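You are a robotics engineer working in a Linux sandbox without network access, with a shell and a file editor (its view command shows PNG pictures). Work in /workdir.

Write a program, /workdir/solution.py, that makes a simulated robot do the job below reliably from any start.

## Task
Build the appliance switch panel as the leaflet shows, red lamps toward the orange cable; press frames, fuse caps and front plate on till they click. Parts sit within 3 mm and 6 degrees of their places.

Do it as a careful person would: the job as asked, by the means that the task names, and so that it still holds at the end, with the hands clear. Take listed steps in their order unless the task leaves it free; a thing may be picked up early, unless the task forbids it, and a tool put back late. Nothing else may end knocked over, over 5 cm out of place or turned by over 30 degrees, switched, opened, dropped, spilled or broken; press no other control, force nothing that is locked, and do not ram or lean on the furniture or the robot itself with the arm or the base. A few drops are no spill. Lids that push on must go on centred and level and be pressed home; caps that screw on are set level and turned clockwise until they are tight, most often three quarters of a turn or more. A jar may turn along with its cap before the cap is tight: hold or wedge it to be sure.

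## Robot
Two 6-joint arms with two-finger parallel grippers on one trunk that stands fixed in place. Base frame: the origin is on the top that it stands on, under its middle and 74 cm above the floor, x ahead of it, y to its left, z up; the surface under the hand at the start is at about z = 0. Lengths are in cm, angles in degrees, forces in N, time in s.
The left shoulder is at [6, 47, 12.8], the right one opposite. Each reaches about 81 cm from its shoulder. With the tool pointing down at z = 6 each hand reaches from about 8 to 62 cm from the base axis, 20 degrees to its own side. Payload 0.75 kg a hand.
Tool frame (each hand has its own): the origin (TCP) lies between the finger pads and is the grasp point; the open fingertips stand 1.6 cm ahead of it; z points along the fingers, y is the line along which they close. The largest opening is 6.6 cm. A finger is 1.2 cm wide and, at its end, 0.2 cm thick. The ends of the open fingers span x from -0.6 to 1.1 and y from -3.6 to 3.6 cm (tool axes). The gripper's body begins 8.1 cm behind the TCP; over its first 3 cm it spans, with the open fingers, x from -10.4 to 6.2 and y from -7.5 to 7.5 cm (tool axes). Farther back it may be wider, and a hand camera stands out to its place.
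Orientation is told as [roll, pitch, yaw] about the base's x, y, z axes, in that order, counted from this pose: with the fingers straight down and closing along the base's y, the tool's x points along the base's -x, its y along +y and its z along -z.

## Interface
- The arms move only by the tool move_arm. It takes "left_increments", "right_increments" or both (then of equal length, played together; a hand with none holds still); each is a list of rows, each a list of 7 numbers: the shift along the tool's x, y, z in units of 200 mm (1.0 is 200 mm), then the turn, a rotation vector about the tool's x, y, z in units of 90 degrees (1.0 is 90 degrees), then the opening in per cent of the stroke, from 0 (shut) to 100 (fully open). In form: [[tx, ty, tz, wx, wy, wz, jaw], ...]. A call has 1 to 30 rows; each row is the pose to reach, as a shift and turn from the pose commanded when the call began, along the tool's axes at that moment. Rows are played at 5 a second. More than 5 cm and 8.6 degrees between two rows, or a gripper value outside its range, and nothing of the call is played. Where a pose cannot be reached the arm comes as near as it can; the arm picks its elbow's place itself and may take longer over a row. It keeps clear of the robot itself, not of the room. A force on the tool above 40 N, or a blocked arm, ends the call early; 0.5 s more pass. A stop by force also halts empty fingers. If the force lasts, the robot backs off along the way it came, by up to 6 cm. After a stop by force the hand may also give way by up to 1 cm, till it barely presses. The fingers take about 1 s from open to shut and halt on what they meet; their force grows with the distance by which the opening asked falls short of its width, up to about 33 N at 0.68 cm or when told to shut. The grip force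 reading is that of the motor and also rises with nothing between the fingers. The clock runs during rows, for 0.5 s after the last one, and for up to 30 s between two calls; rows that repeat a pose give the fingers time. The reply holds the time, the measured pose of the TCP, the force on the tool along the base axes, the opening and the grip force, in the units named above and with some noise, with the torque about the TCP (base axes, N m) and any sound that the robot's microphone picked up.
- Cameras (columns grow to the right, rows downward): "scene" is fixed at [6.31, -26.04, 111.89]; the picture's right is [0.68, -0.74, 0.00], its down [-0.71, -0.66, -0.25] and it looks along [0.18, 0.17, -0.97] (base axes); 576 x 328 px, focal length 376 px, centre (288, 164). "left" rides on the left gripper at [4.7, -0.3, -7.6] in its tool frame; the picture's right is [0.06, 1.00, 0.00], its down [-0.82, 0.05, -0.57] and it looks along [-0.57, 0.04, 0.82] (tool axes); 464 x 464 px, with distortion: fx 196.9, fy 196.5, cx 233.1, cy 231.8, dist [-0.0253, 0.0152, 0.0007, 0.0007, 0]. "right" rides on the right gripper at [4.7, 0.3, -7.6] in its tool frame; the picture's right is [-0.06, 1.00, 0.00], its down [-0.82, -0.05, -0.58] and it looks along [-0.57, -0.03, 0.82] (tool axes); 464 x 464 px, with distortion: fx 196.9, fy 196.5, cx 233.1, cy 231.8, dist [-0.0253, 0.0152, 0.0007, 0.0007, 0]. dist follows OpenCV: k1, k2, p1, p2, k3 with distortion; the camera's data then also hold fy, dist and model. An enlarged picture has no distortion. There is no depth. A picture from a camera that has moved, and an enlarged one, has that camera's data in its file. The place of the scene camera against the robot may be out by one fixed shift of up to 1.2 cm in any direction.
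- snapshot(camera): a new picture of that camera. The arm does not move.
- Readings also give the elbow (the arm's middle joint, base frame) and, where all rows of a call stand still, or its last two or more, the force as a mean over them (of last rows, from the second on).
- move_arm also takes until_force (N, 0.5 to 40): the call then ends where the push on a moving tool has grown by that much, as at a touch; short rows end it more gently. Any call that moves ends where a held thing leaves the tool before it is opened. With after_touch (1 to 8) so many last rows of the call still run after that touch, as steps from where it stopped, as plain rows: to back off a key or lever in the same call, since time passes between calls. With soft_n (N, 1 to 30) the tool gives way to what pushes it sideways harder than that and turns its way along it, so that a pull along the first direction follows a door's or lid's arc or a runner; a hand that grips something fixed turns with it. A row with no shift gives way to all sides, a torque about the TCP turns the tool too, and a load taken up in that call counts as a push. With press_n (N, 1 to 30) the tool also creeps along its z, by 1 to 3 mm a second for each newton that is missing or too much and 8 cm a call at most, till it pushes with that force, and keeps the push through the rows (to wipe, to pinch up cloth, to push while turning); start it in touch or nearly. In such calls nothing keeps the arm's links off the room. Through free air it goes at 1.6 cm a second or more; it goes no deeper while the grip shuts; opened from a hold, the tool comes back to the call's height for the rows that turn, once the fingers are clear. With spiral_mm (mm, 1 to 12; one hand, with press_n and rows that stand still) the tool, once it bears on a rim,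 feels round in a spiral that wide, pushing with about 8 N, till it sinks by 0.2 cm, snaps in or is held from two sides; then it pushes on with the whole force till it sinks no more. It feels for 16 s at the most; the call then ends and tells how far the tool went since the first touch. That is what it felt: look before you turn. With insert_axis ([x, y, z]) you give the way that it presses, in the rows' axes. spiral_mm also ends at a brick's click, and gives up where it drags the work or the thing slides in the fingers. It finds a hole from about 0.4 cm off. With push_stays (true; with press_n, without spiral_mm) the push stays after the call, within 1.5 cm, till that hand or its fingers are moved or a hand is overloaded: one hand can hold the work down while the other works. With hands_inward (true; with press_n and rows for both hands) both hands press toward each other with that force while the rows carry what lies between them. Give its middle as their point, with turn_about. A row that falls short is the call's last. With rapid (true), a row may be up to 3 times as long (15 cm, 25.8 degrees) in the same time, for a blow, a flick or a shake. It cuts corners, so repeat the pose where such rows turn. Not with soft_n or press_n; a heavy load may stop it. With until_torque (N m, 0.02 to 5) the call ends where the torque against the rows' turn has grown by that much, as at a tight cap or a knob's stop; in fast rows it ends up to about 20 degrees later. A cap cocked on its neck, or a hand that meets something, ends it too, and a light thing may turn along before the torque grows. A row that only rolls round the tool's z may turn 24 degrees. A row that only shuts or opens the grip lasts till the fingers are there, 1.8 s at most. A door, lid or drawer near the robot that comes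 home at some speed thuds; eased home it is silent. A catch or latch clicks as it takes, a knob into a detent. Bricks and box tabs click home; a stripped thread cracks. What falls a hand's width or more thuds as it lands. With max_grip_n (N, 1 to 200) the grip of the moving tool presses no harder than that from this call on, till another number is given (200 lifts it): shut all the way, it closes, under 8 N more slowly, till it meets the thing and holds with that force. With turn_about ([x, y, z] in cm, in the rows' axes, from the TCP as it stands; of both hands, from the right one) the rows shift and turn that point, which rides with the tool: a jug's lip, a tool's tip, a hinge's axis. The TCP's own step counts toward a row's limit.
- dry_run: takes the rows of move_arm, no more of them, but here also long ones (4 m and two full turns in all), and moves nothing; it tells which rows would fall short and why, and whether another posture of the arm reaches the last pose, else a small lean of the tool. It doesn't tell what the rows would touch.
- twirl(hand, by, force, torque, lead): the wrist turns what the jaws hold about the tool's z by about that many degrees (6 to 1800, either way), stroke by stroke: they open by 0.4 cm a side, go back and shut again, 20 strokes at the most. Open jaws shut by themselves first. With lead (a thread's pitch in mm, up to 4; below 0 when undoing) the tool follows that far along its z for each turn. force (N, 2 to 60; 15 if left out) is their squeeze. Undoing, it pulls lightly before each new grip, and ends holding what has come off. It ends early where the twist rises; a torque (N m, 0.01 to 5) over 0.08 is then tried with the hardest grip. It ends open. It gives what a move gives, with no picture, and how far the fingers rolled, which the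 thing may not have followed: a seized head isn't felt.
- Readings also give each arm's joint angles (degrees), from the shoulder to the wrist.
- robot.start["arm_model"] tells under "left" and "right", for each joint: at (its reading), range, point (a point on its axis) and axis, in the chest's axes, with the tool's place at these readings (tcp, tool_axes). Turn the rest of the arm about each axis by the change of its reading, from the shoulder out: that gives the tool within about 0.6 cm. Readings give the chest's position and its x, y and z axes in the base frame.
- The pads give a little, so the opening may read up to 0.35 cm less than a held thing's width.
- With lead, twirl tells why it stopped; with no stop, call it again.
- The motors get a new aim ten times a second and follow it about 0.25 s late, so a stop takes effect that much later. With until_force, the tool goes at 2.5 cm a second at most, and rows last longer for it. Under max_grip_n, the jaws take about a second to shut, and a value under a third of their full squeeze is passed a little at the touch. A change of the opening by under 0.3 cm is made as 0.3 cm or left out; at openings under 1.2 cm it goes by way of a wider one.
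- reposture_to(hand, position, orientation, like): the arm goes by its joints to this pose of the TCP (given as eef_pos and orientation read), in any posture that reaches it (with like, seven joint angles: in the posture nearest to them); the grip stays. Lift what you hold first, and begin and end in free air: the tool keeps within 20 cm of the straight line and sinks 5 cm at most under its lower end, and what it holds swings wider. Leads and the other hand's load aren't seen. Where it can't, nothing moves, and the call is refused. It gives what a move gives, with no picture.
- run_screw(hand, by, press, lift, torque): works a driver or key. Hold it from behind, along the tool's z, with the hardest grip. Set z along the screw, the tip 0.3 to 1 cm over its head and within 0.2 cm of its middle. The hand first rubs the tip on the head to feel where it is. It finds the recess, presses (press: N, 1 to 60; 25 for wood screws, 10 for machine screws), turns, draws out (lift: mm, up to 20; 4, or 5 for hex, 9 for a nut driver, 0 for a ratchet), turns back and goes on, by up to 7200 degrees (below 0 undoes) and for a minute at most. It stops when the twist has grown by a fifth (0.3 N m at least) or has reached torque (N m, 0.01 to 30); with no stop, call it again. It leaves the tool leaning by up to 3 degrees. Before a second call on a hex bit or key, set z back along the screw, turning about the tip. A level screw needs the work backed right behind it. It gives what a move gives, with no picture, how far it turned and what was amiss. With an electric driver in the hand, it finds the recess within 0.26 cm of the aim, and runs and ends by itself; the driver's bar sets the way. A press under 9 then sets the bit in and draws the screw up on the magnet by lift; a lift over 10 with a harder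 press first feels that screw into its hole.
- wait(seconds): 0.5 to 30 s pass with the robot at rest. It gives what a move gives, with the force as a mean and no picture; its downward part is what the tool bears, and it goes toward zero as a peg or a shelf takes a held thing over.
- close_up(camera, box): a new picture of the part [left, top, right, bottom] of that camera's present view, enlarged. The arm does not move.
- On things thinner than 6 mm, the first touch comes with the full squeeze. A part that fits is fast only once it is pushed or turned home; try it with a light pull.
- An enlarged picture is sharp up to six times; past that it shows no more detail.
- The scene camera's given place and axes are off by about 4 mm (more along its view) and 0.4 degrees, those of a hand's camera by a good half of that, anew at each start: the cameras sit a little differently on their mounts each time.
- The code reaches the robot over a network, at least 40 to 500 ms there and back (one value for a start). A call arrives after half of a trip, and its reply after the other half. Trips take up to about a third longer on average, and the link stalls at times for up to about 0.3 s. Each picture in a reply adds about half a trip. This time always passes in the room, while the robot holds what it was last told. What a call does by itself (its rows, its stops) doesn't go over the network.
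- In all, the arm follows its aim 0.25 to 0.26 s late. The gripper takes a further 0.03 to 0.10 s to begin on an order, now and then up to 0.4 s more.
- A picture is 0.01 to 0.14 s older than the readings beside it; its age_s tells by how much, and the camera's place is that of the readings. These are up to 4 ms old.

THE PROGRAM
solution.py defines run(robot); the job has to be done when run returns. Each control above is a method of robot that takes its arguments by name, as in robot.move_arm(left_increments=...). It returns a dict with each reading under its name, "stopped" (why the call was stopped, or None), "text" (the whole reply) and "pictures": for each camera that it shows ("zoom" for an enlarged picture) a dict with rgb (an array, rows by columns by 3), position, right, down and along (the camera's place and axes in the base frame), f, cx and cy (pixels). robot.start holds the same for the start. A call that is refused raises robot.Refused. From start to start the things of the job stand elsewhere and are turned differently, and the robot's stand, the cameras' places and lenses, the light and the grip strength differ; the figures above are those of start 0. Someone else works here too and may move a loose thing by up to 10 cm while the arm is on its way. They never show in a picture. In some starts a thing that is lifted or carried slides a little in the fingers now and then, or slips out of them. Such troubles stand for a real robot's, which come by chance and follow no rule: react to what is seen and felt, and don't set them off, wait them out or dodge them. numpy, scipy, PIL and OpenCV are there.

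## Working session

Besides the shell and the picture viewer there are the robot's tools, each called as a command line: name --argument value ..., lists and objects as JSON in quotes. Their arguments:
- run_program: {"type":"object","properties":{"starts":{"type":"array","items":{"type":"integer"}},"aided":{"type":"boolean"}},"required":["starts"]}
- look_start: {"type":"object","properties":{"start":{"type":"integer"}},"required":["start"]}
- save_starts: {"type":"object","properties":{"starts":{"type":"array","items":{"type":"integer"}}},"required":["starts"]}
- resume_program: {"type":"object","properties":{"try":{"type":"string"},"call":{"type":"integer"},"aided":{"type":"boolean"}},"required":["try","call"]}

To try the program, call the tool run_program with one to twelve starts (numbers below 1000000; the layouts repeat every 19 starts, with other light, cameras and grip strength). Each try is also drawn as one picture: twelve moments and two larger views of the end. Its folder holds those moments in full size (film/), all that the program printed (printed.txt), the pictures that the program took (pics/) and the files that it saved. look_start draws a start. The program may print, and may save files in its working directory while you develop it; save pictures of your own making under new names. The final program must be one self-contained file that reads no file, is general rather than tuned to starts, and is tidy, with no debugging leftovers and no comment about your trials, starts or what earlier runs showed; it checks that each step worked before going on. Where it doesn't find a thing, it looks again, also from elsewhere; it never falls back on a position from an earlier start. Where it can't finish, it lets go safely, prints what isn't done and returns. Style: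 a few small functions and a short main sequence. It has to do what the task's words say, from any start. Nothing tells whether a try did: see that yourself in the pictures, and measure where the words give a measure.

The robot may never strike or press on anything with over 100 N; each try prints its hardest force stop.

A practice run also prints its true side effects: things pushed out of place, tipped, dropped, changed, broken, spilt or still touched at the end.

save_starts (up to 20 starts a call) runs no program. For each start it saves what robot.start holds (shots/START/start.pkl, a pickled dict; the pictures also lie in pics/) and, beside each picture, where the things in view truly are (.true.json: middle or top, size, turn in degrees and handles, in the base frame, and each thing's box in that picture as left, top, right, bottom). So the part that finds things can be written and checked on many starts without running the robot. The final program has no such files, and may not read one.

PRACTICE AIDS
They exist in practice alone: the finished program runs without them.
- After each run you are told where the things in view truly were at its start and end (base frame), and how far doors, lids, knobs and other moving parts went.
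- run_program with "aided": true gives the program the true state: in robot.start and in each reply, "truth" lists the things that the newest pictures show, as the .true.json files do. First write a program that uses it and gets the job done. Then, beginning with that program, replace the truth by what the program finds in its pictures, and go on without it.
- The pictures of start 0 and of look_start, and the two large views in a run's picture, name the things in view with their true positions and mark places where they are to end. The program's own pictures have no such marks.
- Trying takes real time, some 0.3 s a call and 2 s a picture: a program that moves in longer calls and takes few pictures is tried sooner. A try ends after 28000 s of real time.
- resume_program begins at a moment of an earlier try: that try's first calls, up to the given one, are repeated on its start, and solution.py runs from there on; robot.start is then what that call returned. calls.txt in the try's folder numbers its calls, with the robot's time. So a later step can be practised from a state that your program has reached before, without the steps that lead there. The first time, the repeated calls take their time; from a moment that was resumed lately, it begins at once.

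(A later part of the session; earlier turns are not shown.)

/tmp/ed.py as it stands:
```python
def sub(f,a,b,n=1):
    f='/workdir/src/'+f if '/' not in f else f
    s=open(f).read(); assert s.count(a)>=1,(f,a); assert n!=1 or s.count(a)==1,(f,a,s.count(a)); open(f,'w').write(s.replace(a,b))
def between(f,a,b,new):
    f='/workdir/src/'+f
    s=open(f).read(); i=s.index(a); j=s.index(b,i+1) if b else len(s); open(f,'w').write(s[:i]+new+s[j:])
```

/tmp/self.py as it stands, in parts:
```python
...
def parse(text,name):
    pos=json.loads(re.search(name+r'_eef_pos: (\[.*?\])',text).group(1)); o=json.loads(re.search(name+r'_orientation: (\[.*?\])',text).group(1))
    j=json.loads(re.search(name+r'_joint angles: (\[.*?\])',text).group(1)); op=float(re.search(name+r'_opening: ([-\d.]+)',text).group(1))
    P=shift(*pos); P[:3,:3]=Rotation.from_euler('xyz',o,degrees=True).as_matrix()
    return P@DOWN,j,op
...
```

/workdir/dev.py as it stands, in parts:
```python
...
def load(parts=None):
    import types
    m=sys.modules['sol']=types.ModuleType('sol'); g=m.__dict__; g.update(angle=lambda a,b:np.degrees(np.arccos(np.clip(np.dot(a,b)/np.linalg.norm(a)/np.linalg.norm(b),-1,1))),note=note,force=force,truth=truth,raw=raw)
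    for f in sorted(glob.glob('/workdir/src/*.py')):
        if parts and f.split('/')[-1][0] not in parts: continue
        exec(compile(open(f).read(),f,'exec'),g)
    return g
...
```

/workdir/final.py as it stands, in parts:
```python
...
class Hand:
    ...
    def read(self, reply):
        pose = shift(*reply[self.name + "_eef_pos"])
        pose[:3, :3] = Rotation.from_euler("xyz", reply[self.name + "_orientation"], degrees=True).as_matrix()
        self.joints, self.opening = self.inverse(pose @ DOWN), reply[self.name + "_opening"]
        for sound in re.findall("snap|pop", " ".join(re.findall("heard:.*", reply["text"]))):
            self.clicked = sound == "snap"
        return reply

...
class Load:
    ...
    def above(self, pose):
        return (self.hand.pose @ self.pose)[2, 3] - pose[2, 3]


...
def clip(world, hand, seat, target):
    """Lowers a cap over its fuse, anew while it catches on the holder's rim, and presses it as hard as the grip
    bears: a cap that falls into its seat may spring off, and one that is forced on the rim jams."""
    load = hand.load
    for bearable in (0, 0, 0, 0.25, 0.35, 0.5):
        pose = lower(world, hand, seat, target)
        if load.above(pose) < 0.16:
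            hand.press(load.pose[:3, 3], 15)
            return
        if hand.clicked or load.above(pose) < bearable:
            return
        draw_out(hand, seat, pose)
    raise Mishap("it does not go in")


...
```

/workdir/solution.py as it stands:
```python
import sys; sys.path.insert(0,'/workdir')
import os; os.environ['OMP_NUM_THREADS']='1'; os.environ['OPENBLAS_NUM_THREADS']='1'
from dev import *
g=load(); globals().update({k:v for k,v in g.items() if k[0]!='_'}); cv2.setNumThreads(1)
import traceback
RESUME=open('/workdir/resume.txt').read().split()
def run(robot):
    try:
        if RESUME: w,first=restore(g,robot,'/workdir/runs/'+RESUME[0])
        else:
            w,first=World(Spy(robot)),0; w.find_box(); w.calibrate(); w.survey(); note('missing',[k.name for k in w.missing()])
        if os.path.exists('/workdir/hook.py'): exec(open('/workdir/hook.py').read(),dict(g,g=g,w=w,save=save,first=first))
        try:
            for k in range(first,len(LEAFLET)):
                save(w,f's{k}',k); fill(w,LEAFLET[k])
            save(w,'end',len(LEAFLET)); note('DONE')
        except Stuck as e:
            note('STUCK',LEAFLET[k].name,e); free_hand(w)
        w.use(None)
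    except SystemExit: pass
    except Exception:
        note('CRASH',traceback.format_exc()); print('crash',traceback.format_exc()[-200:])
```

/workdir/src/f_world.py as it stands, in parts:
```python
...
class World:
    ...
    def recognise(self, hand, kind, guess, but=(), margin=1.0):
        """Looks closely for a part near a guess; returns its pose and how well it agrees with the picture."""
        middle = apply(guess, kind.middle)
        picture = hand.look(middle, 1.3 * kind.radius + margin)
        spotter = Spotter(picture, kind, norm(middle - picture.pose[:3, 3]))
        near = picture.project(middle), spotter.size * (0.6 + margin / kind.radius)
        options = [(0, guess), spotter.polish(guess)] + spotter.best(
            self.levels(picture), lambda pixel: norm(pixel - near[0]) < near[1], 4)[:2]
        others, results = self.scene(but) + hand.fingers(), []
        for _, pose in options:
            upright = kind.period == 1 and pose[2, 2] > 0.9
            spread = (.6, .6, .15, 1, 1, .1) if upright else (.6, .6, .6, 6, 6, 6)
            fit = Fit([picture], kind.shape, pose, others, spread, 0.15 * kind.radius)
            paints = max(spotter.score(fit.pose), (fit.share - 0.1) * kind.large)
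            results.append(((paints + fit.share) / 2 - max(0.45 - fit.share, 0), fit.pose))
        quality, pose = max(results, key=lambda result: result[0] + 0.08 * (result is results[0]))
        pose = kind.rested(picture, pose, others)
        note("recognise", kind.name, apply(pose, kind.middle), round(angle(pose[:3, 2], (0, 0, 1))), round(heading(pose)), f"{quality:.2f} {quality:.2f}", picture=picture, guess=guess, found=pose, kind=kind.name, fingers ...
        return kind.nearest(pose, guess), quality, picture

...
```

```bash
cd /workdir && python3 /tmp/capz3.py "[(.02,0),(.035,0),(.05,-.01)]" | grep -v "^old\|^rim    0    0    0    0    0    0    0    0    0    0    0    0    6\|^in     0    0    2    4    1    8   14"; python3 - <<'EOF'
import glob,re,numpy as np
def vec(l,k=0): return np.array(re.findall(r'\[([^\]]*)\]',l)[k].split(),float)
d=[];tries=[]
for run in sorted(glob.glob('/workdir/runs/06[127]_*')):
    cur=None
    for l in open(run+'/log.txt'):
        if l.startswith('PLAN'):
            cur=None
            if ' fuse at' in l: cur=dict(z=vec(l)[2],rec=[],n=0,loose=0); d.append(cur)
        if cur is None: continue
        if l.startswith('recognise'): cur['rec'].append(vec(l)[2])
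        if l.startswith('peck'): cur['n']+=1
        cur['loose']+='LOOSE' in l
d=[c for c in d if c['n']]
e=np.array([c['rec'][-1]-c['z'] for c in d]); n=np.array([c['n'] for c in d]); print(len(d),e.mean(),e.std(),e.min(),e.max(),np.bincount(n),np.corrcoef(abs(e),n)[0,1],sum(c['loose']>0 for c in d))
EOF
```

```text
(0.02, 0) old h, new h, rec, loose, old loose, q, held share, dxy
 [-0.012, 0.068, -0.011, 0.0, 0.052, 0.618, 0.534, 0.051] 
 [0.065, 0.07, 0.011, 0.0, 0.222, 0.059, 0.086, 0.043] new h range -0.21069388103197895 0.3376526224244003
new  -20  -17  -14  -11   -8   -5   -2    1    4    7   10   13   16   19   22   25   28   31   34   37   40   43   46   49   52   55   58
in     0    0    0    0    1    2    2    9   18   30   33   14    9    2    4    2    1    0    0    1    0    0    0    0    0    0    0
rim    0    0    0    0    0    0    0    0    0    0    0    0    0    2    1    6    6   14   10   19    6    2    0    0    0    0    0
(0.035, 0) old h, new h, rec, loose, old loose, q, held share, dxy
 [-0.012, 0.055, -0.028, 0.0, 0.052, 0.626, 0.544, 0.041] 
 [0.065, 0.068, 0.023, 0.0, 0.222, 0.06, 0.076, 0.04] new h range -0.21046843928287906 0.3344192447813086
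new  -20  -17  -14  -11   -8   -5   -2    1    4    7   10   13   16   19   22   25   28   31   34   37   40   43   46   49   52   55   58
in     0    0    0    0    1    3    3   14   29   27   25   11    6    3    3    2    0    1    0    0    0    0    0    0    0    0    0
rim    0    0    0    0    0    0    0    0    0    0    0    0    0    3    1    7    9   15    9   16    4    2    0    0    0    0    0
(0.05, -0.01) old h, new h, rec, loose, old loose, q, held share, dxy
 [-0.012, 0.04, -0.047, 0.0, 0.052, 0.635, 0.543, 0.033] 
 [0.065, 0.067, 0.031, 0.0, 0.222, 0.058, 0.069, 0.037] new h range -0.22941838237497514 0.304495016123008
new  -20  -17  -14  -11   -8   -5   -2    1    4    7   10   13   16   19   22   25   28   31   34   37   40   43   46   49   52   55   58
in     0    0    0    0    3    3    4   21   30   31   17    8    5    3    1    2    0    0    0    0    0    0    0    0    0    0    0
rim    0    0    0    0    0    0    0    0    0    0    0    0    0    4    3    7   11   12   18    7    3    1    0    0    0    0    0
140 -0.06828571428571428 0.0485642851889984 -0.17999999999999972 0.1200000000000001 [  0 116  18   3   3] 0.01198495102303965 1
```

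```bash
cd /workdir && cp -r src old/src_067 && cat > /tmp/e2.py <<'EOF'
exec(open('/tmp/ed.py').read())
sub('f_world.py','''            spread = (.6, .6, .15, 1, 1, .1) if upright else (.6, .6, .6, 6, 6, 6)
''','''            spread = (.6, .6, .04 if kind.name == "cap" else .15, 1, 1, .1) if upright else (.6, .6, .6, 6, 6, 6)
''')
sub('f_world.py','''        """Looks closely for a part near a guess; returns its pose and how well it agrees with the picture."""
''','''        """Looks closely for a part near a guess; returns its pose and how well it agrees with the picture. The
        height of a small upright part is kept near that of its ground, since its size tells its distance poorly."""
''')
sub('i_job.py','for bearable in (0, 0, 0, 0.25, 0.35, 0.5):','for bearable in (0, 0, 0, 0.28, 0.38, 0.5):')
sub('i_job.py','if load.above(pose) < 0.16:','if load.above(pose) < 0.2:')
sub('i_job.py','''    """Lowers a cap over its fuse, anew while it catches on the holder's rim, and presses it as hard as the grip
    bears: a cap that falls into its seat may spring off, and one that is forced on the rim jams."""''','''    """Lowers a cap over its fuse, anew while it catches on the holder's rim, and presses it down before it is let
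    go: a cap that is left or forced on the rim may spring off."""''')
EOF
python3 /tmp/e2.py && python3 build.py && cat build.py && sed -n 1,100p final.py
```

```text
1583 lines; over 120: []
"""dev: makes the self-contained program from src"""
import glob,re,sys,ast
HEAD='''"""Builds the appliance switch panel: frames, switches, fuse modules, fuses, caps and the front plate.

The hand cameras find the box and the parts by fitting their shapes to pictures. Each part is gripped, measured in
the fingers, lowered into its seat and, where it has to click, pressed home. LEAFLET lists the seats in order.
"""
'''
parts=[open(f).read().rstrip('\n') for f in sorted(glob.glob('/workdir/src/*.py'))]
text=HEAD+'\n\n\n'.join(parts)+'\n'
lines=[l for l in text.split('\n') if not re.match(r'\s*(note\(|firm = fit$)',l)]
text='\n'.join(lines)
tree=ast.parse(text)
names={n.id for n in ast.walk(tree) if isinstance(n,ast.Name)}
assert not names&{'note','force','truth','raw','open'},names&{'note','force','truth','raw','open'}
out=sys.argv[1] if len(sys.argv)>1 else '/workdir/final.py'
open(out,'w').write(text)
print(len(lines),'lines; over 120:',[i+1 for i,l in enumerate(lines) if len(l)>120])
"""Builds the appliance switch panel: frames, switches, fuse modules, fuses, caps and the front plate.

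The hand cameras find the box and the parts by fitting their shapes to pictures. Each part is gripped, measured in
the fingers, lowered into its seat and, where it has to click, pressed home. LEAFLET lists the seats in order.
"""
import re
from contextlib import suppress

import cv2
import numpy as np
from scipy.ndimage import distance_transform_edt
from scipy.optimize import least_squares
from scipy.spatial import ConvexHull
from scipy.spatial.transform import Rotation

inv, norm = np.linalg.inv, np.linalg.norm


# ---------------------------------------------------------------- poses (4 x 4, cm and degrees)

def shift(x=0.0, y=0.0, z=0.0):
    pose = np.eye(4)
    pose[:3, 3] = x, y, z
    return pose


def turn(x=0.0, y=0.0, z=0.0):
    """The turn by a rotation vector."""
    pose = np.eye(4)
    pose[:3, :3] = cv2.Rodrigues(np.radians([float(x), float(y), float(z)]))[0]
    return pose


def twist(v):
    """The pose for six numbers: a shift, then a rotation vector."""
    return shift(*v[:3]) @ turn(*v[3:])


def untwist(pose):
    return np.r_[pose[:3, 3], Rotation.from_matrix(pose[:3, :3]).as_rotvec(degrees=True)]


def apply(pose, points):
    return np.asarray(points, float) @ pose[:3, :3].T + pose[:3, 3]


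def heading(pose):
    return np.degrees(np.arctan2(pose[1, 0], pose[0, 0]))


DOWN = turn(y=180)


class Mishap(Exception):
    """A try went wrong and may be made again."""


class Stuck(Exception):
    """A step cannot be done."""


# ---------------------------------------------------------------- shapes made of convex solids

class Solid:
    """A convex body with its faces, its edges and the brightness that it may show."""

    def __init__(self, points, paint):
        self.points, self.paint = np.array(points, float), paint
        hull = ConvexHull(self.points)
        faces = hull.equations
        self.planes = faces[np.unique(faces.round(4) + 0.0, axis=0, return_index=True)[1]]
        edges = {tuple(sorted(np.delete(corners, k)))
                 for face, corners, around in zip(faces, hull.simplices, hull.neighbors)
                 for k in range(3) if face[:3] @ faces[around[k], :3] < 0.9999}
        self.edges = self.points[np.array(sorted(edges))]


def block(x, y, z, paint):
    """A cuboid; a single number is a width about zero, a pair is a span."""
    spans = [(-s / 2, s / 2) if np.isscalar(s) else s for s in (x, y, z)]
    return Solid([(a, b, c) for a in spans[0] for b in spans[1] for c in spans[2]], paint)


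def rod(profile, paint, x=0.0, y=0.0, sides=20):
    """A round body about the z axis from (radius, height) pairs."""
    around = np.arange(sides) * 2 * np.pi / sides
    return Solid([(x + r * np.cos(a), y + r * np.sin(a), z) for r, z in profile for a in around], paint)


def moved(shape, pose):
    return [Solid(apply(pose, solid.points), solid.paint) for solid in shape]


def grid(length, width, z, xs, ys, paint):
    """A flat sheet with a window at each pair of the spans xs and ys."""
    x_cuts = [-length / 2, *np.ravel(xs), length / 2]
    y_cuts = [-width / 2, *np.ravel(ys), width / 2]
    return ([block(span, width, z, paint) for span in zip(x_cuts[::2], x_cuts[1::2])] +
            [block(row, span, z, paint) for row in xs for span in zip(y_cuts[::2], y_cuts[1::2])])
```

```bash
cd /workdir && python3 - <<'EOF'
import ast,collections,re
src=open('final.py').read(); tree=ast.parse(src)
# names that are set and never read
loads=collections.Counter(n.id for n in ast.walk(tree) if isinstance(n,ast.Name) and isinstance(n.ctx,ast.Load))
attrs=collections.Counter(n.attr for n in ast.walk(tree) if isinstance(n,ast.Attribute) and isinstance(n.ctx,ast.Load))
for n in tree.body:
    if isinstance(n,(ast.FunctionDef,ast.ClassDef)) and not loads[n.name]: print('unused',n.name)
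    if isinstance(n,ast.Assign):
        for t in ast.walk(n):
            if isinstance(t,ast.Name) and isinstance(t.ctx,ast.Store) and not loads[t.id]: print('unused',t.id)
for f in ast.walk(tree):
    if isinstance(f,ast.FunctionDef):
        st={n.id for n in ast.walk(f) if isinstance(n,ast.Name) and isinstance(n.ctx,ast.Store)}|{a.arg for a in f.args.args}
        ld={n.id for n in ast.walk(f) if isinstance(n,ast.Name) and isinstance(n.ctx,ast.Load)}
        if st-ld-{'_','self'}: print(f.name,st-ld-{'_','self'})
        if not loads[f.name] and not attrs[f.name] and f.name[:2]!='__': print('never called',f.name)
for n in ast.walk(tree):
    if isinstance(n,ast.Attribute) and isinstance(n.ctx,ast.Store) and not attrs[n.attr]: print('attr never read',n.attr,n.lineno)
print(sorted(((f.end_lineno-f.lineno+1,f.name) for f in ast.walk(tree) if isinstance(f,ast.FunctionDef)),reverse=True)[:12])
print([l for l in src.split('\n') if '#' in l])
EOF
sed -n 1,94p src/c_vision.py
```

```text
unused run
never called run
[(32, 'outline'), (26, 'calibrate'), (25, 'measure'), (21, 'send'), (20, 'scan'), (20, 'polish'), (20, 'guesses'), (20, 'approach'), (19, 'recognise'), (19, 'install'), (18, 'enter'), (17, 'improve')]
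['# ---------------------------------------------------------------- poses (4 x 4, cm and degrees)', '# ---------------------------------------------------------------- shapes made of convex solids', '# ---------------------------------------------------------------- the parts', '# darkest and brightest shade, log of red and of blue over green, and how far the hue may stray', '# ---------------------------------------------------------------- fitting shapes to pictures', '# ---------------------------------------------------------------- the arms', '# ---------------------------------------------------------------- spotting parts by their paints', '# ---------------------------------------------------------------- what lies where', "GROUNDS = (0, 1, len(BENCH))  # the solids of a scene on which loose parts lie: table, board and the box's base", '# ---------------------------------------------------------------- where the gripper fits', '# The plate is held through two windows, with the lower corners of the fingertips between the blocks that it lies on.', '# A fallen module is held deep and near its centre of weight: best by the flange, and with the camera on top.', '# ---------------------------------------------------------------- choosing how to move a part', '# ---------------------------------------------------------------- handling the parts', '# ---------------------------------------------------------------- the job']
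# ---------------------------------------------------------------- fitting shapes to pictures

class Picture:
    """An undistorted picture and the pose of its camera. Its colour cast is that of white; where this is not known,
    the brightest pixels are taken to be white."""

    def __init__(self, shot, pose, white=None):
        if white is None:
            shade = shot["rgb"].mean(-1)
            white = np.median(shot["rgb"][shade >= np.percentile(shade, 98)], 0) + 1
        self.white = white / np.mean(white)
        self.rgb = shot["rgb"] / np.float32(255 * self.white)
        self.f, self.centre, self.pose = shot["f"], np.array([shot["cx"], shot["cy"]]), pose
        self.size = np.array(self.rgb.shape[1::-1])
        self.soft, self.tints, self.maps = {}, None, {}

    def project(self, points):
        seen = apply(inv(self.pose), points)
        return self.f * seen[..., :2] / np.maximum(seen[..., 2:], 0.1) + self.centre

    def rays(self, pixels):
        pixels = np.asarray(pixels, float)
        flat = np.concatenate([(pixels - self.centre) / self.f, np.ones(pixels.shape[:-1] + (1,))], -1)
        return flat @ self.pose[:3, :3].T

    def on_level(self, pixels, z):
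        rays = self.rays(pixels)
        return self.pose[:3, 3] + rays * ((z - self.pose[2, 3]) / rays[..., 2:])

    def holds(self, pixels, margin=0):
        return np.all((pixels >= margin) & (pixels <= self.size - margin), -1)

    def colours(self, pixels, blur=0.8):
        if blur not in self.soft:
            self.soft[blur] = cv2.GaussianBlur(self.rgb, (0, 0), blur)
        at = (np.asarray(pixels) - 0.5).astype(np.float32)
        flat = at.reshape(-1, at.shape[-2] if at.ndim > 2 else 1, 2)
        got = cv2.remap(self.soft[blur], flat[..., 0], flat[..., 1], cv2.INTER_LINEAR, borderMode=cv2.BORDER_REPLICATE)
        return got.reshape(at.shape[:-1] + (3,))

    def paint(self, name):
        """How well each pixel agrees with a paint, from 0 to 1."""
        if self.tints is None:
            red, green, blue = cv2.split(cv2.GaussianBlur(self.rgb, (0, 0), 1) + 0.03)
            self.tints = (red + green + blue) / 3 - 0.03, np.log(red / green), np.log(blue / green)
        if name not in self.maps:
            (shade, a, b), (dark, bright, hue_a, hue_b, stray) = self.tints, PAINTS[name]
            full = np.clip((a * hue_a + b * hue_b) / (hue_a ** 2 + hue_b ** 2 + 1e-6), 0.5, 1.1)
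            self.maps[name] = (np.clip(2 * shade / dark - 1, 0, 1) * np.clip(1 + (bright - shade) / 0.2, 0, 1) *
                               np.exp(-((a - full * hue_a) ** 2 + (b - full * hue_b) ** 2) / (2 * stray ** 2)))
        return self.maps[name]

    def most(self, name, point, radius):
        """The best agreement with a paint within a radius of a point."""
        (x, y), span = self.project(point), radius * self.f / norm(point - self.pose[:3, 3])
        top, bottom, left, right = np.clip([y - span, y + span + 1, x - span, x + span + 1], 0, None).astype(int)
        return float(self.paint(name)[top:bottom, left:right].max(initial=0))


def cast(scene, eye, rays):
    """Follows rays into (solid, pose) pairs: depth, number of the solid (-1: none) and face normal."""
    depth, which, normal = np.full(len(rays), 1e4), np.full(len(rays), -1), np.zeros((len(rays), 3))
    unit = rays / norm(rays, axis=1)[:, None]
    for number, (solid, pose) in enumerate(scene):
        corners = apply(pose, solid.points) - eye
        middle = corners.mean(0)
        near = np.flatnonzero(middle @ middle - (unit @ middle) ** 2 <= ((corners - middle) ** 2).sum(1).max())
        facing = solid.planes[:, :3] @ pose[:3, :3].T
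        slope = rays[near] @ facing.T
        reach = -(facing @ (eye - pose[:3, 3]) + solid.planes[:, 3]) / np.where(slope == 0, 1e-9, slope)
        entry = np.where(slope < 0, reach, -1e9)
        enter, leave = entry.max(1), np.where(slope >= 0, reach, 1e9).min(1)
        hit = (enter < leave) & (enter > 0) & (enter < depth[near])
        depth[near[hit]], which[near[hit]], normal[near[hit]] = enter[hit], number, facing[entry[hit].argmax(1)]
    return depth, which, normal


def placed(shape, pose):
    return [(solid, pose) for solid in shape]


def outline(picture, shape, pose, others=(), step=5.0):
    """Points on the edges of a shape that the picture shows, their tangents, and which side is brighter."""
    edges = np.concatenate([solid.edges for solid in shape])
    ends = picture.project(apply(pose, edges))
    lengths = np.minimum(norm(ends[:, 1] - ends[:, 0], axis=1), 1500)
    marks = np.arange(step / 2, lengths.sum(), step)
    on = np.searchsorted(np.cumsum(lengths), marks)
    share = (np.cumsum(lengths)[on] - marks) / lengths[on]
    tangents = edges[on, 1] - edges[on, 0]
    points = edges[on, 0] + tangents * share[:, None]
    tangents = tangents / norm(tangents, axis=1)[:, None]
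    inside = picture.holds(picture.project(apply(pose, points)), 5)
    points, tangents = points[inside], tangents[inside]
```

```bash
cd /workdir && cp final.py solution.py && cp final.py old/final_068.py && cp -r src old/src_068
```

```text
(no output)
```

run_program --starts '[176,177,178,179,180,181,182,183,184,185,186,187]'

```text
start 176: the program ran to its end; ended at 957 s after 720 calls; force stops 0; side effects: none; picture: runs/068_start176/film.png
truly, at the start (base frame, cm): fridge switch module middle [16.0, 13.1, 1.9], turned -25.0 degrees; fuse module middle [34.3, -9.0, 3.3], turned -86.0 degrees; cartridge fuse middle [23.0, -10.1, 2.5], turned -90.0 degrees; hood switch module middle [15.5, 25.3, 1.9], turned -58.0 degrees; fuse module middle [33.9, -14.6, 3.3], turned -89.0 degrees; cartridge fuse middle [23.0, -17.3, 2.5], turned -90.0 degrees; washer switch module middle [20.8, 16.6, 3.1], turned 178.0 degrees; fuse module middle [34.3, -20.2, 3.3], turned -92.0 degrees; cartridge fuse middle [23.0, -13.7, 2.5], turned -90.0 degrees; hob switch module middle [23.1, 31.4, 3.1], turned -1.0 degrees; fuse module middle [32.1, -29.7, 3.3], turned -2.0 degrees; cartridge fuse middle [23.0, -20.9, 2.5], turned -90.0 degrees; grid frame middle [45.5, 27.0, 2.3], turned -90.0 degrees; grid frame middle [36.7, 27.0, 2.3], turned -90.0 degrees; fuse cap middle [27.0, -7.3, 2.1], turned -127.0 degrees; fuse cap middle [27.7, -14.2, 2.1], turned -90.0 degrees
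truly, at the end (base frame, cm): fridge switch module middle [36.6, 9.9, 6.9], turned -90.0 degrees; fuse module middle [30.6, 9.8, 7.1], turned -90.0 degrees; hood switch module middle [36.5, 7.4, 6.9], turned -90.0 degrees; fuse module middle [30.5, 7.3, 7.1], turned 90.0 degrees; washer switch module middle [36.6, 4.8, 6.9], turned -90.0 degrees; fuse module middle [30.5, 4.8, 7.1], turned 90.0 degrees; hob switch module middle [36.5, 2.3, 6.9], turned -90.0 degrees; fuse module middle [30.6, 2.3, 7.1], turned 90.0 degrees; grid frame middle [30.6, 6.1, 6.9], turned -90.0 degrees; grid frame middle [36.6, 6.1, 6.9], turned -90.0 degrees; fuse cap middle [30.6, 9.8, 9.6], turned -148.0 degrees; fuse cap middle [30.5, 7.3, 9.6], turned 166.0 degrees; fuse cap middle [30.5, 4.8, 9.6], turned 27.0 degrees; fuse cap middle [30.6, 2.3, 9.6], turned 160.0 degrees; front plate middle [33.6, 6.1, 7.2], turned -90.0 degrees; switch box middle [34.6, 6.1, 4.3], turned -90.0 degrees
The panel is built.

start 177: the program ran to its end; ended at 1131 s after 729 calls; force stops 0; side effects: none; picture: runs/068_start177/film.png
truly, at the start (base frame, cm): fridge switch module middle [15.0, 14.2, 1.9], turned 4.0 degrees; fuse module middle [34.3, -9.0, 3.3], turned -86.0 degrees; cartridge fuse middle [23.0, -10.1, 2.5], turned -90.0 degrees; hood switch module middle [26.8, 42.8, 3.1], turned -141.0 degrees; fuse module middle [33.9, -14.6, 3.3], turned -89.0 degrees; cartridge fuse middle [23.0, -17.3, 2.5], turned -90.0 degrees; fuse module middle [34.3, -20.2, 3.3], turned -92.0 degrees; cartridge fuse middle [23.0, -13.7, 2.5], turned -90.0 degrees; hob switch module middle [15.7, 7.9, 1.2], turned 150.0 degrees; fuse module middle [33.5, -29.8,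 3.3], turned 62.0 degrees; cartridge fuse middle [23.0, -20.9, 2.5], turned -90.0 degrees; grid frame middle [45.5, 27.0, 2.3], turned -90.0 degrees; grid frame middle [36.7, 27.0, 2.3], turned -90.0 degrees; fuse cap middle [27.7, -9.0, 2.1], turned -90.0 degrees; fuse cap middle [27.7, -14.2, 2.1], turned -90.0 degrees; fuse cap middle [27.7, -19.4, 2.1], turned -90.0 degrees
truly, at the end (base frame, cm): fridge switch module middle [36.6, 9.7, 6.9], turned -89.0 degrees; fuse module middle [30.6, 9.7, 7.1], turned -89.0 degrees; hood switch module middle [36.6, 7.2, 6.9], turned -90.0 degrees; fuse module middle [30.5, 7.2, 7.1], turned 90.0 degrees; washer switch module middle [36.6, 4.7, 6.9], turned -90.0 degrees; fuse module middle [30.6, 4.6, 7.1], turned 91.0 degrees; hob switch module middle [36.6, 2.1, 6.9], turned -90.0 degrees; fuse module middle [30.6, 2.1, 7.1], turned -89.0 degrees; grid frame middle [30.6, 5.9, 6.9], turned 90.0 degrees; grid frame middle [36.6, 5.9, 6.9], turned -90.0 degrees; fuse cap middle [30.6, 9.7, 9.6], turned -14.0 degrees; fuse cap middle [30.5, 7.2, 9.6], turned 12.0 degrees; fuse cap middle [30.6, 4.6, 9.6], turned 37.0 degrees; fuse cap middle [30.6, 2.1, 9.6], turned 44.0 degrees; front plate middle [33.6, 5.9, 7.2], turned -89.0 degrees; switch box middle [34.6, 5.9, 4.3], turned -90.0 degrees
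The panel is built.

start 178: the program ran to its end; ended at 1036 s after 743 calls; force stops 0; side effects: none; picture: runs/068_start178/film.png
truly, at the start (base frame, cm): fridge switch module middle [13.3, 6.5, 1.9], turned 13.0 degrees; fuse module middle [32.3, -35.7, 3.3], turned -103.0 degrees; cartridge fuse middle [23.0, -15.1, 2.5], turned -90.0 degrees; hood switch module middle [15.3, 20.1, 1.9], turned -98.0 degrees; fuse module middle [35.2, -15.5, 3.3], turned 142.0 degrees; cartridge fuse middle [23.0, -22.3, 2.5], turned -90.0 degrees; washer switch module middle [22.0, 17.9, 3.1], turned -65.0 degrees; fuse module middle [34.3, -25.2, 3.3], turned -92.0 degrees; cartridge fuse middle [23.0, -18.7, 2.5], turned -90.0 degrees; hob switch module middle [21.3, 28.8, 3.1], turned -122.0 degrees; fuse module middle [33.9, -30.8, 3.3], turned -95.0 degrees; cartridge fuse middle [23.0, -25.9, 2.5], turned -90.0 degrees; grid frame middle [45.5, 22.0, 2.3], turned -90.0 degrees; grid frame middle [36.7, 22.0, 2.3], turned -90.0 degrees; fuse cap middle [27.7, -14.0, 2.1], turned -90.0 degrees; fuse cap middle [27.7, -19.2, 2.1], turned -90.0 degrees
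truly, at the end (base frame, cm): fridge switch module middle [36.7, 4.7, 6.9], turned -90.0 degrees; fuse module middle [30.7, -2.9, 7.1], turned 90.0 degrees; cartridge fuse middle [30.7, 4.7, 8.8], turned 38.0 degrees; hood switch module middle [36.7, 2.1, 6.9], turned -90.0 degrees; fuse module middle [30.7, 4.7, 7.1], turned 90.0 degrees; washer switch module middle [36.7, -0.4, 6.9], turned -90.0 degrees; fuse module middle [30.7, 2.2, 7.1], turned 89.0 degrees; hob switch module middle [36.7, -2.9, 6.9], turned -90.0 degrees; fuse module middle [30.7, -0.3, 7.1], turned 89.0 degrees; grid frame middle [30.7, 0.9, 6.9], turned -90.0 degrees; grid frame middle [36.7, 0.9, 6.9], turned 90.0 degrees; fuse cap middle [30.7, 4.7, 9.6], turned 165.0 degrees; fuse cap middle [30.7, 2.2, 9.6], turned 30.0 degrees; fuse cap middle [30.7, -0.3, 9.6], turned 41.0 degrees; fuse cap middle [30.7, -2.9, 9.6], turned 47.0 degrees; front plate middle [33.7, 0.9, 7.2], turned 90.0 degrees
The panel is built.

start 179: the program ran to its end; ended at 1082 s after 741 calls; force stops 0; side effects: none; picture: runs/068_start179/film.png
truly, at the start (base frame, cm): fridge switch module middle [26.6, 30.4, 3.1], turned -80.0 degrees; fuse module middle [33.5, -18.5, 3.3], turned -149.0 degrees; cartridge fuse middle [23.0, -15.1, 2.5], turned -90.0 degrees; hood switch module middle [19.9, 11.5, 3.1], turned -60.0 degrees; fuse module middle [31.2, -36.6, 3.3], turned 115.0 degrees; cartridge fuse middle [23.0, -22.3, 2.5], turned -90.0 degrees; washer switch module middle [16.5, 26.8, 1.2], turned 167.0 degrees; fuse module middle [34.3, -25.2, 3.3], turned -92.0 degrees; cartridge fuse middle [23.0, -18.7, 2.5], turned -90.0 degrees; hob switch module middle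 [19.7, 1.0, 3.1], turned 58.0 degrees; fuse module middle [33.9, -30.8, 3.3], turned -95.0 degrees; cartridge fuse middle [23.0, -25.9, 2.5], turned -90.0 degrees; grid frame middle [45.5, 22.0, 2.3], turned -90.0 degrees; grid frame middle [36.7, 22.0, 2.3], turned -90.0 degrees; fuse cap middle [27.7, -14.0, 2.1], turned -90.0 degrees; fuse cap middle [27.7, -19.2, 2.1], turned -90.0 degrees
truly, at the end (base frame, cm): fridge switch module middle [36.7, 4.8, 6.9], turned -90.0 degrees; fuse module middle [30.7, 4.9, 7.1], turned 89.0 degrees; hood switch module middle [36.7, 2.3, 6.9], turned -90.0 degrees; fuse module middle [30.6, -2.8, 7.1], turned 89.0 degrees; washer switch module middle [36.7, -0.2, 6.9], turned -90.0 degrees; fuse module middle [30.6, 2.3, 7.1], turned 90.0 degrees; hob switch module middle [36.7, -2.8, 6.9], turned -90.0 degrees; fuse module middle [30.7, -0.3, 7.1], turned -90.0 degrees; grid frame middle [30.7, 1.0, 6.9], turned -90.0 degrees; grid frame middle [36.7, 1.0, 6.9], turned 90.0 degrees; fuse cap middle [30.7, 4.9, 9.6], turned 167.0 degrees; fuse cap middle [30.6, 2.3, 9.6], turned 24.0 degrees; fuse cap middle [30.7, -0.3, 9.6], turned 37.0 degrees; fuse cap middle [30.6, -2.8, 9.6], turned 49.0 degrees; front plate middle [33.7, 1.0, 7.2], turned -90.0 degrees
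The panel is built.

start 180: the program ran to its end; ended at 964 s after 721 calls; force stops 0; side effects: none; picture: runs/068_start180/film.png
truly, at the start (base frame, cm): fridge switch module middle [17.3, -3.1, 1.9], turned 14.0 degrees; fuse module middle [34.3, -14.0, 3.3], turned -86.0 degrees; cartridge fuse middle [23.0, -15.1, 2.5], turned -90.0 degrees; hood switch module middle [23.7, 18.0, 3.1], turned -81.0 degrees; fuse module middle [33.9, -19.6, 3.3], turned -89.0 degrees; cartridge fuse middle [23.0, -22.3, 2.5], turned -90.0 degrees; washer switch module middle [13.5, 16.8, 1.9], turned -19.0 degrees; fuse module middle [33.4, -25.6, 3.3], turned 113.0 degrees; cartridge fuse middle [23.0, -18.7, 2.5], turned -90.0 degrees; hob switch module middle [22.2, 22.4, 3.1], turned 93.0 degrees; fuse module middle [31.1, -32.5, 3.3], turned 0.0 degrees; cartridge fuse middle [23.0, -25.9, 2.5], turned -90.0 degrees; grid frame middle [45.5, 22.0, 2.3], turned -90.0 degrees; grid frame middle [36.7, 22.0, 2.3], turned -90.0 degrees; fuse cap middle [27.7, -14.0, 2.1], turned -90.0 degrees; fuse cap middle [27.7, -19.2, 2.1], turned -90.0 degrees
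truly, at the end (base frame, cm): fridge switch module middle [36.3, 4.8, 6.9], turned -89.0 degrees; fuse module middle [30.3, 4.6, 7.1], turned -89.0 degrees; cartridge fuse middle [30.4, 4.6, 8.8], turned 13.0 degrees; hood switch module middle [36.4, 2.2, 6.9], turned -89.0 degrees; fuse module middle [30.4, 2.1, 7.1], turned 90.0 degrees; cartridge fuse middle [30.4, 2.1, 8.8], turned 163.0 degrees; washer switch module middle [36.4, -0.3, 6.9], turned -89.0 degrees; fuse module middle [30.4, -0.5, 7.1], turned -89.0 degrees; cartridge fuse middle [30.4, -0.6, 8.8], turned 27.0 degrees; hob switch module middle [36.5, -2.9, 6.9], turned -89.0 degrees; fuse module middle [30.4, -3.0, 7.1], turned 91.0 degrees; grid frame middle [30.4, 0.8, 6.9], turned -89.0 degrees; grid frame middle [36.4, 0.9, 6.9], turned 90.0 degrees; fuse cap middle [30.3, 4.6, 9.6], turned 167.0 degrees; fuse cap middle [30.4, 2.1, 9.6], turned 171.0 degrees; fuse cap middle [30.4, -0.5, 9.6], turned 38.0 degrees
The panel is built.

start 181: the program ran to its end; ended at 1131 s after 717 calls; force stops 0; side effects: none; picture: runs/068_start181/film.png
truly, at the start (base frame, cm): fridge switch module middle [29.2, 33.8, 3.1], turned -165.0 degrees; fuse module middle [42.1, -31.2, 3.3], turned -42.0 degrees; cartridge fuse middle [23.0, -25.1, 2.5], turned -90.0 degrees; hood switch module middle [21.4, 20.2, 3.1], turned 83.0 degrees; fuse module middle [35.1, -30.9, 3.3], turned -99.0 degrees; cartridge fuse middle [23.0, -32.3, 2.5], turned -90.0 degrees; washer switch module middle [14.5, -14.9, 1.9], turned -13.0 degrees; fuse module middle [33.9, -23.4, 3.3], turned -177.0 degrees; hob switch module middle [15.7, 30.0, 1.2], turned 148.0 degrees; fuse module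 middle [34.5, -38.1, 3.3], turned 9.0 degrees; cartridge fuse middle [23.0, -35.9, 2.5], turned -90.0 degrees; grid frame middle [45.5, 12.0, 2.3], turned -90.0 degrees; grid frame middle [36.7, 12.0, 2.3], turned -90.0 degrees; fuse cap middle [27.7, -24.0, 2.1], turned -90.0 degrees; fuse cap middle [27.7, -29.2, 2.1], turned -90.0 degrees; fuse cap middle [27.7, -34.4, 2.1], turned -90.0 degrees
truly, at the end (base frame, cm): fridge switch module middle [36.5, -5.2, 6.9], turned -90.0 degrees; fuse module middle [30.6, -10.4, 7.1], turned 90.0 degrees; hood switch module middle [36.6, -7.8, 6.9], turned -90.0 degrees; fuse module middle [30.5, -7.9, 7.1], turned -90.0 degrees; washer switch module middle [36.5, -10.4, 6.9], turned -90.0 degrees; fuse module middle [30.5, -5.3, 7.1], turned -90.0 degrees; hob switch module middle [36.5, -12.9, 6.9], turned -90.0 degrees; fuse module middle [30.5, -13.0, 7.1], turned 90.0 degrees; grid frame middle [30.5, -9.1, 6.9], turned -90.0 degrees; grid frame middle [36.5, -9.1, 6.9], turned -90.0 degrees; fuse cap middle [30.5, -5.3, 9.6], turned 30.0 degrees; fuse cap middle [30.5, -7.9, 9.6], turned 110.0 degrees; fuse cap middle [30.6, -10.4, 9.6], turned -123.0 degrees; fuse cap middle [30.5, -13.0, 9.6], turned -1.0 degrees; front plate middle [33.5, -9.1, 7.2], turned 90.0 degrees; switch box middle [34.5, -9.1, 4.3], turned -90.0 degrees
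The panel is built.

start 182: the program ran to its end; ended at 969 s after 699 calls; force stops 0; side effects: none; picture: runs/068_start182/film.png
truly, at the start (base frame, cm): fridge switch module middle [15.7, 0.4, 1.9], turned -18.0 degrees; fuse module middle [34.3, -24.0, 3.3], turned -86.0 degrees; cartridge fuse middle [23.0, -25.1, 2.5], turned -90.0 degrees; hood switch module middle [26.5, 9.1, 3.1], turned -130.0 degrees; fuse module middle [43.7, -31.4, 3.3], turned -117.0 degrees; cartridge fuse middle [23.0, -32.3, 2.5], turned -90.0 degrees; washer switch module middle [16.1, 11.9, 1.9], turned 166.0 degrees; fuse module middle [30.5, -49.9, 3.3], turned 69.0 degrees; cartridge fuse middle [23.0, -28.7, 2.5], turned -90.0 degrees; hob switch module middle [17.6, 27.2, 2.4], turned 84.0 degrees; fuse module middle [34.1, -43.0, 3.3], turned -95.0 degrees; cartridge fuse middle [23.0, -35.9, 2.5], turned -90.0 degrees; grid frame middle [45.5, 12.0, 2.3], turned -90.0 degrees; grid frame middle [36.7, 12.0, 2.3], turned -90.0 degrees; fuse cap middle [27.7, -24.0, 2.1], turned -90.0 degrees; fuse cap middle [27.7, -29.2, 2.1], turned -90.0 degrees
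truly, at the end (base frame, cm): fridge switch module middle [36.6, -5.4, 6.9], turned -90.0 degrees; fuse module middle [30.6, -5.3, 7.1], turned -90.0 degrees; hood switch module middle [36.6, -7.9, 6.9], turned -91.0 degrees; fuse module middle [30.6, -7.8, 7.1], turned -91.0 degrees; washer switch module middle [36.6, -10.4, 6.9], turned -91.0 degrees; fuse module middle [30.5, -13.0, 7.1], turned 90.0 degrees; hob switch module middle [36.6, -12.9, 6.9], turned -90.0 degrees; fuse module middle [30.6, -10.4, 7.1], turned 90.0 degrees; grid frame middle [30.6, -9.1, 6.9], turned -90.0 degrees; grid frame middle [36.6, -9.1, 6.9], turned -90.0 degrees; fuse cap middle [30.6, -5.3, 9.6], turned 15.0 degrees; fuse cap middle [30.6, -7.8, 9.6], turned 110.0 degrees; fuse cap middle [30.6, -10.4, 9.6], turned 44.0 degrees; fuse cap middle [30.5, -13.0, 9.6], turned 6.0 degrees; front plate middle [33.6, -9.1, 7.2], turned 90.0 degrees; switch box middle [34.6, -9.1, 4.3], turned -90.0 degrees
The panel is built.

start 183: the program ran to its end; ended at 1324 s after 725 calls; force stops 0; side effects: none; picture: runs/068_start183/film.png
truly, at the start (base frame, cm): fridge switch module middle [22.8, 40.1, 3.1], turned -1.0 degrees; fuse module middle [32.5, -14.2, 3.3], turned 32.0 degrees; cartridge fuse middle [23.0, -15.1, 2.5], turned -90.0 degrees; hood switch module middle [28.0, 40.0, 3.1], turned 11.0 degrees; fuse module middle [33.9, -19.6, 3.3], turned -89.0 degrees; cartridge fuse middle [23.0, -22.3, 2.5], turned -90.0 degrees; washer switch module middle [16.0, 17.0, 2.3], turned -96.0 degrees; fuse module middle [30.3, -38.1, 3.3], turned 21.0 degrees; cartridge fuse middle [23.0, -18.7, 2.5], turned -90.0 degrees; hob switch module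 middle [17.2, 30.4, 2.4], turned -73.0 degrees; fuse module middle [33.8, -24.3, 3.3], turned -69.0 degrees; cartridge fuse middle [23.0, -25.9, 2.5], turned -90.0 degrees; grid frame middle [45.5, 22.0, 2.3], turned -90.0 degrees; grid frame middle [36.7, 22.0, 2.3], turned -90.0 degrees; fuse cap middle [27.7, -14.0, 2.1], turned -90.0 degrees; fuse cap middle [27.7, -19.2, 2.1], turned -90.0 degrees
truly, at the end (base frame, cm): fridge switch module middle [36.6, 4.9, 6.9], turned -90.0 degrees; fuse module middle [30.6, 4.8, 7.1], turned -90.0 degrees; hood switch module middle [36.6, 2.3, 6.9], turned -90.0 degrees; fuse module middle [30.6, 2.2, 7.1], turned 90.0 degrees; washer switch module middle [36.6, -0.2, 6.9], turned -90.0 degrees; fuse module middle [30.7, -2.8, 7.1], turned 90.0 degrees; hob switch module middle [36.7, -2.8, 6.9], turned -90.0 degrees; fuse module middle [30.7, -0.3, 7.1], turned 90.0 degrees; grid frame middle [30.7, 1.0, 6.9], turned -90.0 degrees; grid frame middle [36.7, 1.0, 6.9], turned 90.0 degrees; fuse cap middle [30.6, 4.8, 9.6], turned 15.0 degrees; fuse cap middle [30.6, 2.2, 9.6], turned 36.0 degrees; fuse cap middle [30.7, -0.3, 9.6], turned 96.0 degrees; fuse cap middle [30.7, -2.8, 9.6], turned 61.0 degrees; front plate middle [33.7, 1.0, 7.2], turned -90.0 degrees
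The panel is built.

start 184: the program ran to its end; ended at 1251 s after 772 calls; force stops 0; side effects: none; picture: runs/068_start184/film.png
truly, at the start (base frame, cm): fridge switch module middle [20.0, 32.7, 3.1], turned -72.0 degrees; fuse module middle [34.3, -14.0, 3.3], turned -86.0 degrees; cartridge fuse middle [23.0, -15.1, 2.5], turned -90.0 degrees; hood switch module middle [23.7, 24.7, 3.1], turned -94.0 degrees; fuse module middle [33.9, -19.6, 3.3], turned -89.0 degrees; cartridge fuse middle [23.0, -22.3, 2.5], turned -90.0 degrees; washer switch module middle [13.1, -3.6, 1.9], turned -15.0 degrees; fuse module middle [34.3, -25.2, 3.3], turned -92.0 degrees; cartridge fuse middle [23.0, -18.7, 2.5], turned -90.0 degrees; hob switch module middle [16.8, 17.9, 2.3], turned -100.0 degrees; fuse module middle [31.8, -34.5, 3.3], turned -160.0 degrees; cartridge fuse middle [23.0, -25.9, 2.5], turned -90.0 degrees; grid frame middle [45.5, 22.0, 2.3], turned -90.0 degrees; grid frame middle [36.7, 22.0, 2.3], turned -90.0 degrees; fuse cap middle [27.7, -14.0, 2.1], turned -90.0 degrees; fuse cap middle [27.7, -19.2, 2.1], turned -90.0 degrees
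truly, at the end (base frame, cm): fridge switch module middle [36.6, 4.9, 6.9], turned -90.0 degrees; fuse module middle [30.6, 4.9, 7.1], turned 90.0 degrees; cartridge fuse middle [30.6, 4.8, 8.8], turned 15.0 degrees; hood switch module middle [36.6, 2.4, 6.9], turned -90.0 degrees; fuse module middle [30.6, 2.4, 7.1], turned 89.0 degrees; washer switch module middle [36.6, -0.1, 6.9], turned -90.0 degrees; fuse module middle [30.6, -0.1, 7.1], turned 90.0 degrees; hob switch module middle [36.6, -2.6, 6.9], turned -90.0 degrees; fuse module middle [30.6, -2.7, 7.1], turned -90.0 degrees; grid frame middle [30.6, 1.1, 6.9], turned -90.0 degrees; grid frame middle [36.6, 1.1, 6.9], turned 90.0 degrees; fuse cap middle [30.6, 4.9, 9.6], turned 166.0 degrees; fuse cap middle [30.5, 2.4, 9.7], turned 37.0 degrees; fuse cap middle [30.6, -0.1, 9.6], turned 53.0 degrees; fuse cap middle [30.6, -2.7, 9.6], turned 57.0 degrees; front plate middle [33.6, 1.1, 7.2], turned 90.0 degrees
The panel is built.

start 185: the program ran to its end; ended at 1023 s after 694 calls; force stops 0; side effects: none; picture: runs/068_start185/film.png
truly, at the start (base frame, cm): fridge switch module middle [16.0, 22.9, 1.9], turned 111.0 degrees; fuse module middle [34.3, -14.0, 3.3], turned -86.0 degrees; cartridge fuse middle [23.0, -15.1, 2.5], turned -90.0 degrees; hood switch module middle [23.2, 33.0, 3.1], turned -159.0 degrees; fuse module middle [33.9, -19.6, 3.3], turned -89.0 degrees; cartridge fuse middle [23.0, -22.3, 2.5], turned -90.0 degrees; washer switch module middle [28.3, 24.5, 3.1], turned 154.0 degrees; fuse module middle [34.3, -25.2, 3.3], turned -92.0 degrees; cartridge fuse middle [23.0, -18.7, 2.5], turned -90.0 degrees; hob switch module middle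 [16.2, 7.8, 1.9], turned 101.0 degrees; fuse module middle [49.0, -22.1, 3.3], turned -82.0 degrees; cartridge fuse middle [23.0, -25.9, 2.5], turned -90.0 degrees; grid frame middle [45.5, 22.0, 2.3], turned -90.0 degrees; grid frame middle [36.7, 22.0, 2.3], turned -90.0 degrees; fuse cap middle [26.2, -12.2, 2.1], turned 2.0 degrees; fuse cap middle [27.7, -19.2, 2.1], turned -90.0 degrees
truly, at the end (base frame, cm): fridge switch module middle [36.5, 4.9, 6.9], turned -89.0 degrees; fuse module middle [30.5, 4.8, 7.1], turned 91.0 degrees; hood switch module middle [36.5, 2.4, 6.9], turned -90.0 degrees; fuse module middle [30.5, 2.3, 7.1], turned 91.0 degrees; washer switch module middle [36.6, -0.2, 6.9], turned -89.0 degrees; fuse module middle [30.5, -0.2, 7.1], turned -89.0 degrees; hob switch module middle [36.6, -2.7, 6.9], turned -89.0 degrees; fuse module middle [30.6, -2.8, 7.1], turned -89.0 degrees; grid frame middle [30.6, 1.0, 6.9], turned -90.0 degrees; grid frame middle [36.6, 1.1, 6.9], turned 90.0 degrees; fuse cap middle [30.5, 4.8, 9.6], turned -99.0 degrees; fuse cap middle [30.5, 2.3, 9.6], turned 31.0 degrees; fuse cap middle [30.5, -0.2, 9.6], turned 42.0 degrees; fuse cap middle [30.6, -2.8, 9.6], turned 55.0 degrees; front plate middle [33.6, 1.1, 7.2], turned 91.0 degrees
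The panel is built.

start 186: the program ran to its end; ended at 1160 s after 786 calls; force stops 0; side effects: none; picture: runs/068_start186/film.png
truly, at the start (base frame, cm): fridge switch module middle [16.7, 3.8, 1.9], turned 12.0 degrees; fuse module middle [30.5, -31.3, 3.3], turned 37.0 degrees; cartridge fuse middle [23.0, -10.1, 2.5], turned -90.0 degrees; hood switch module middle [26.4, 22.2, 3.1], turned 88.0 degrees; fuse module middle [35.2, -11.8, 3.3], turned 88.0 degrees; cartridge fuse middle [23.0, -17.3, 2.5], turned -90.0 degrees; washer switch module middle [15.8, 31.5, 1.9], turned -116.0 degrees; fuse module middle [34.3, -20.2, 3.3], turned -92.0 degrees; cartridge fuse middle [23.0, -13.7, 2.5], turned -90.0 degrees; hob switch module middle [16.4, 22.6, 1.9], turned 157.0 degrees; fuse module middle [33.9, -25.8, 3.3], turned -95.0 degrees; cartridge fuse middle [23.0, -20.9, 2.5], turned -90.0 degrees; grid frame middle [45.5, 27.0, 2.3], turned -90.0 degrees; grid frame middle [36.7, 27.0, 2.3], turned -90.0 degrees; fuse cap middle [27.7, -9.0, 2.1], turned -90.0 degrees; fuse cap middle [27.7, -14.2, 2.1], turned -90.0 degrees
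truly, at the end (base frame, cm): fridge switch module middle [36.6, 9.8, 6.9], turned -90.0 degrees; fuse module middle [30.5, 2.1, 7.1], turned 90.0 degrees; hood switch module middle [36.6, 7.2, 6.9], turned -90.0 degrees; fuse module middle [30.5, 9.8, 7.1], turned 90.0 degrees; washer switch module middle [36.5, 4.6, 6.9], turned -90.0 degrees; fuse module middle [30.5, 7.2, 7.1], turned 90.0 degrees; hob switch module middle [36.5, 2.1, 6.9], turned -90.0 degrees; fuse module middle [30.5, 4.6, 7.1], turned 90.0 degrees; grid frame middle [30.5, 6.0, 6.9], turned -90.0 degrees; grid frame middle [36.5, 5.9, 6.9], turned -90.0 degrees; fuse cap middle [30.5, 9.8, 9.6], turned -133.0 degrees; fuse cap middle [30.5, 7.2, 9.6], turned 167.0 degrees; fuse cap middle [30.5, 4.6, 9.6], turned 25.0 degrees; fuse cap middle [30.5, 2.1, 9.6], turned 30.0 degrees; front plate middle [33.5, 6.0, 7.2], turned -90.0 degrees; switch box middle [34.5, 6.0, 4.3], turned -90.0 degrees
The panel is built.

start 187: the program ran to its end; ended at 1218 s after 751 calls; force stops 0; side effects: none; picture: runs/068_start187/film.png
truly, at the start (base frame, cm): fridge switch module middle [15.4, -6.9, 1.2], turned 29.0 degrees; fuse module middle [45.8, -21.8, 3.3], turned 80.0 degrees; cartridge fuse middle [23.0, -15.1, 2.5], turned -90.0 degrees; hood switch module middle [16.9, 34.3, 1.9], turned 78.0 degrees; fuse module middle [39.8, -21.4, 3.3], turned 0.0 degrees; cartridge fuse middle [23.0, -22.3, 2.5], turned -90.0 degrees; washer switch module middle [15.7, 9.9, 1.2], turned -35.0 degrees; fuse module middle [34.8, -28.5, 3.3], turned -2.0 degrees; cartridge fuse middle [23.0, -18.7, 2.5], turned -90.0 degrees; hob switch module middle [17.7, 26.9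, 2.4], turned -90.0 degrees; fuse module middle [31.1, -37.5, 3.3], turned -158.0 degrees; cartridge fuse middle [23.0, -25.9, 2.5], turned -90.0 degrees; grid frame middle [45.5, 22.0, 2.3], turned -90.0 degrees; grid frame middle [36.7, 22.0, 2.3], turned -90.0 degrees; fuse cap middle [27.7, -14.0, 2.1], turned -90.0 degrees; fuse cap middle [27.7, -19.2, 2.1], turned -90.0 degrees
truly, at the end (base frame, cm): fridge switch module middle [36.6, 4.5, 6.9], turned -89.0 degrees; fuse module middle [30.6, 1.9, 7.1], turned 90.0 degrees; cartridge fuse middle [30.6, 4.4, 8.8], turned 19.0 degrees; hood switch module middle [36.6, 2.0, 6.9], turned -89.0 degrees; fuse module middle [30.6, 4.4, 7.1], turned -90.0 degrees; washer switch module middle [36.6, -0.5, 6.9], turned -90.0 degrees; fuse module middle [30.6, -0.7, 7.1], turned 90.0 degrees; cartridge fuse middle [30.6, -0.7, 8.8], turned 160.0 degrees; hob switch module middle [36.7, -3.1, 6.9], turned -90.0 degrees; fuse module middle [30.7, -3.2, 7.1], turned -90.0 degrees; grid frame middle [30.6, 0.7, 6.9], turned -90.0 degrees; grid frame middle [36.6, 0.7, 6.9], turned 90.0 degrees; fuse cap middle [30.6, 4.4, 9.6], turned 21.0 degrees; fuse cap middle [30.6, 1.9, 9.6], turned 166.0 degrees; fuse cap middle [30.6, -0.7, 9.6], turned 48.0 degrees; fuse cap middle [30.7, -3.2, 9.6], turned -62.0 degrees
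The panel is built.
```

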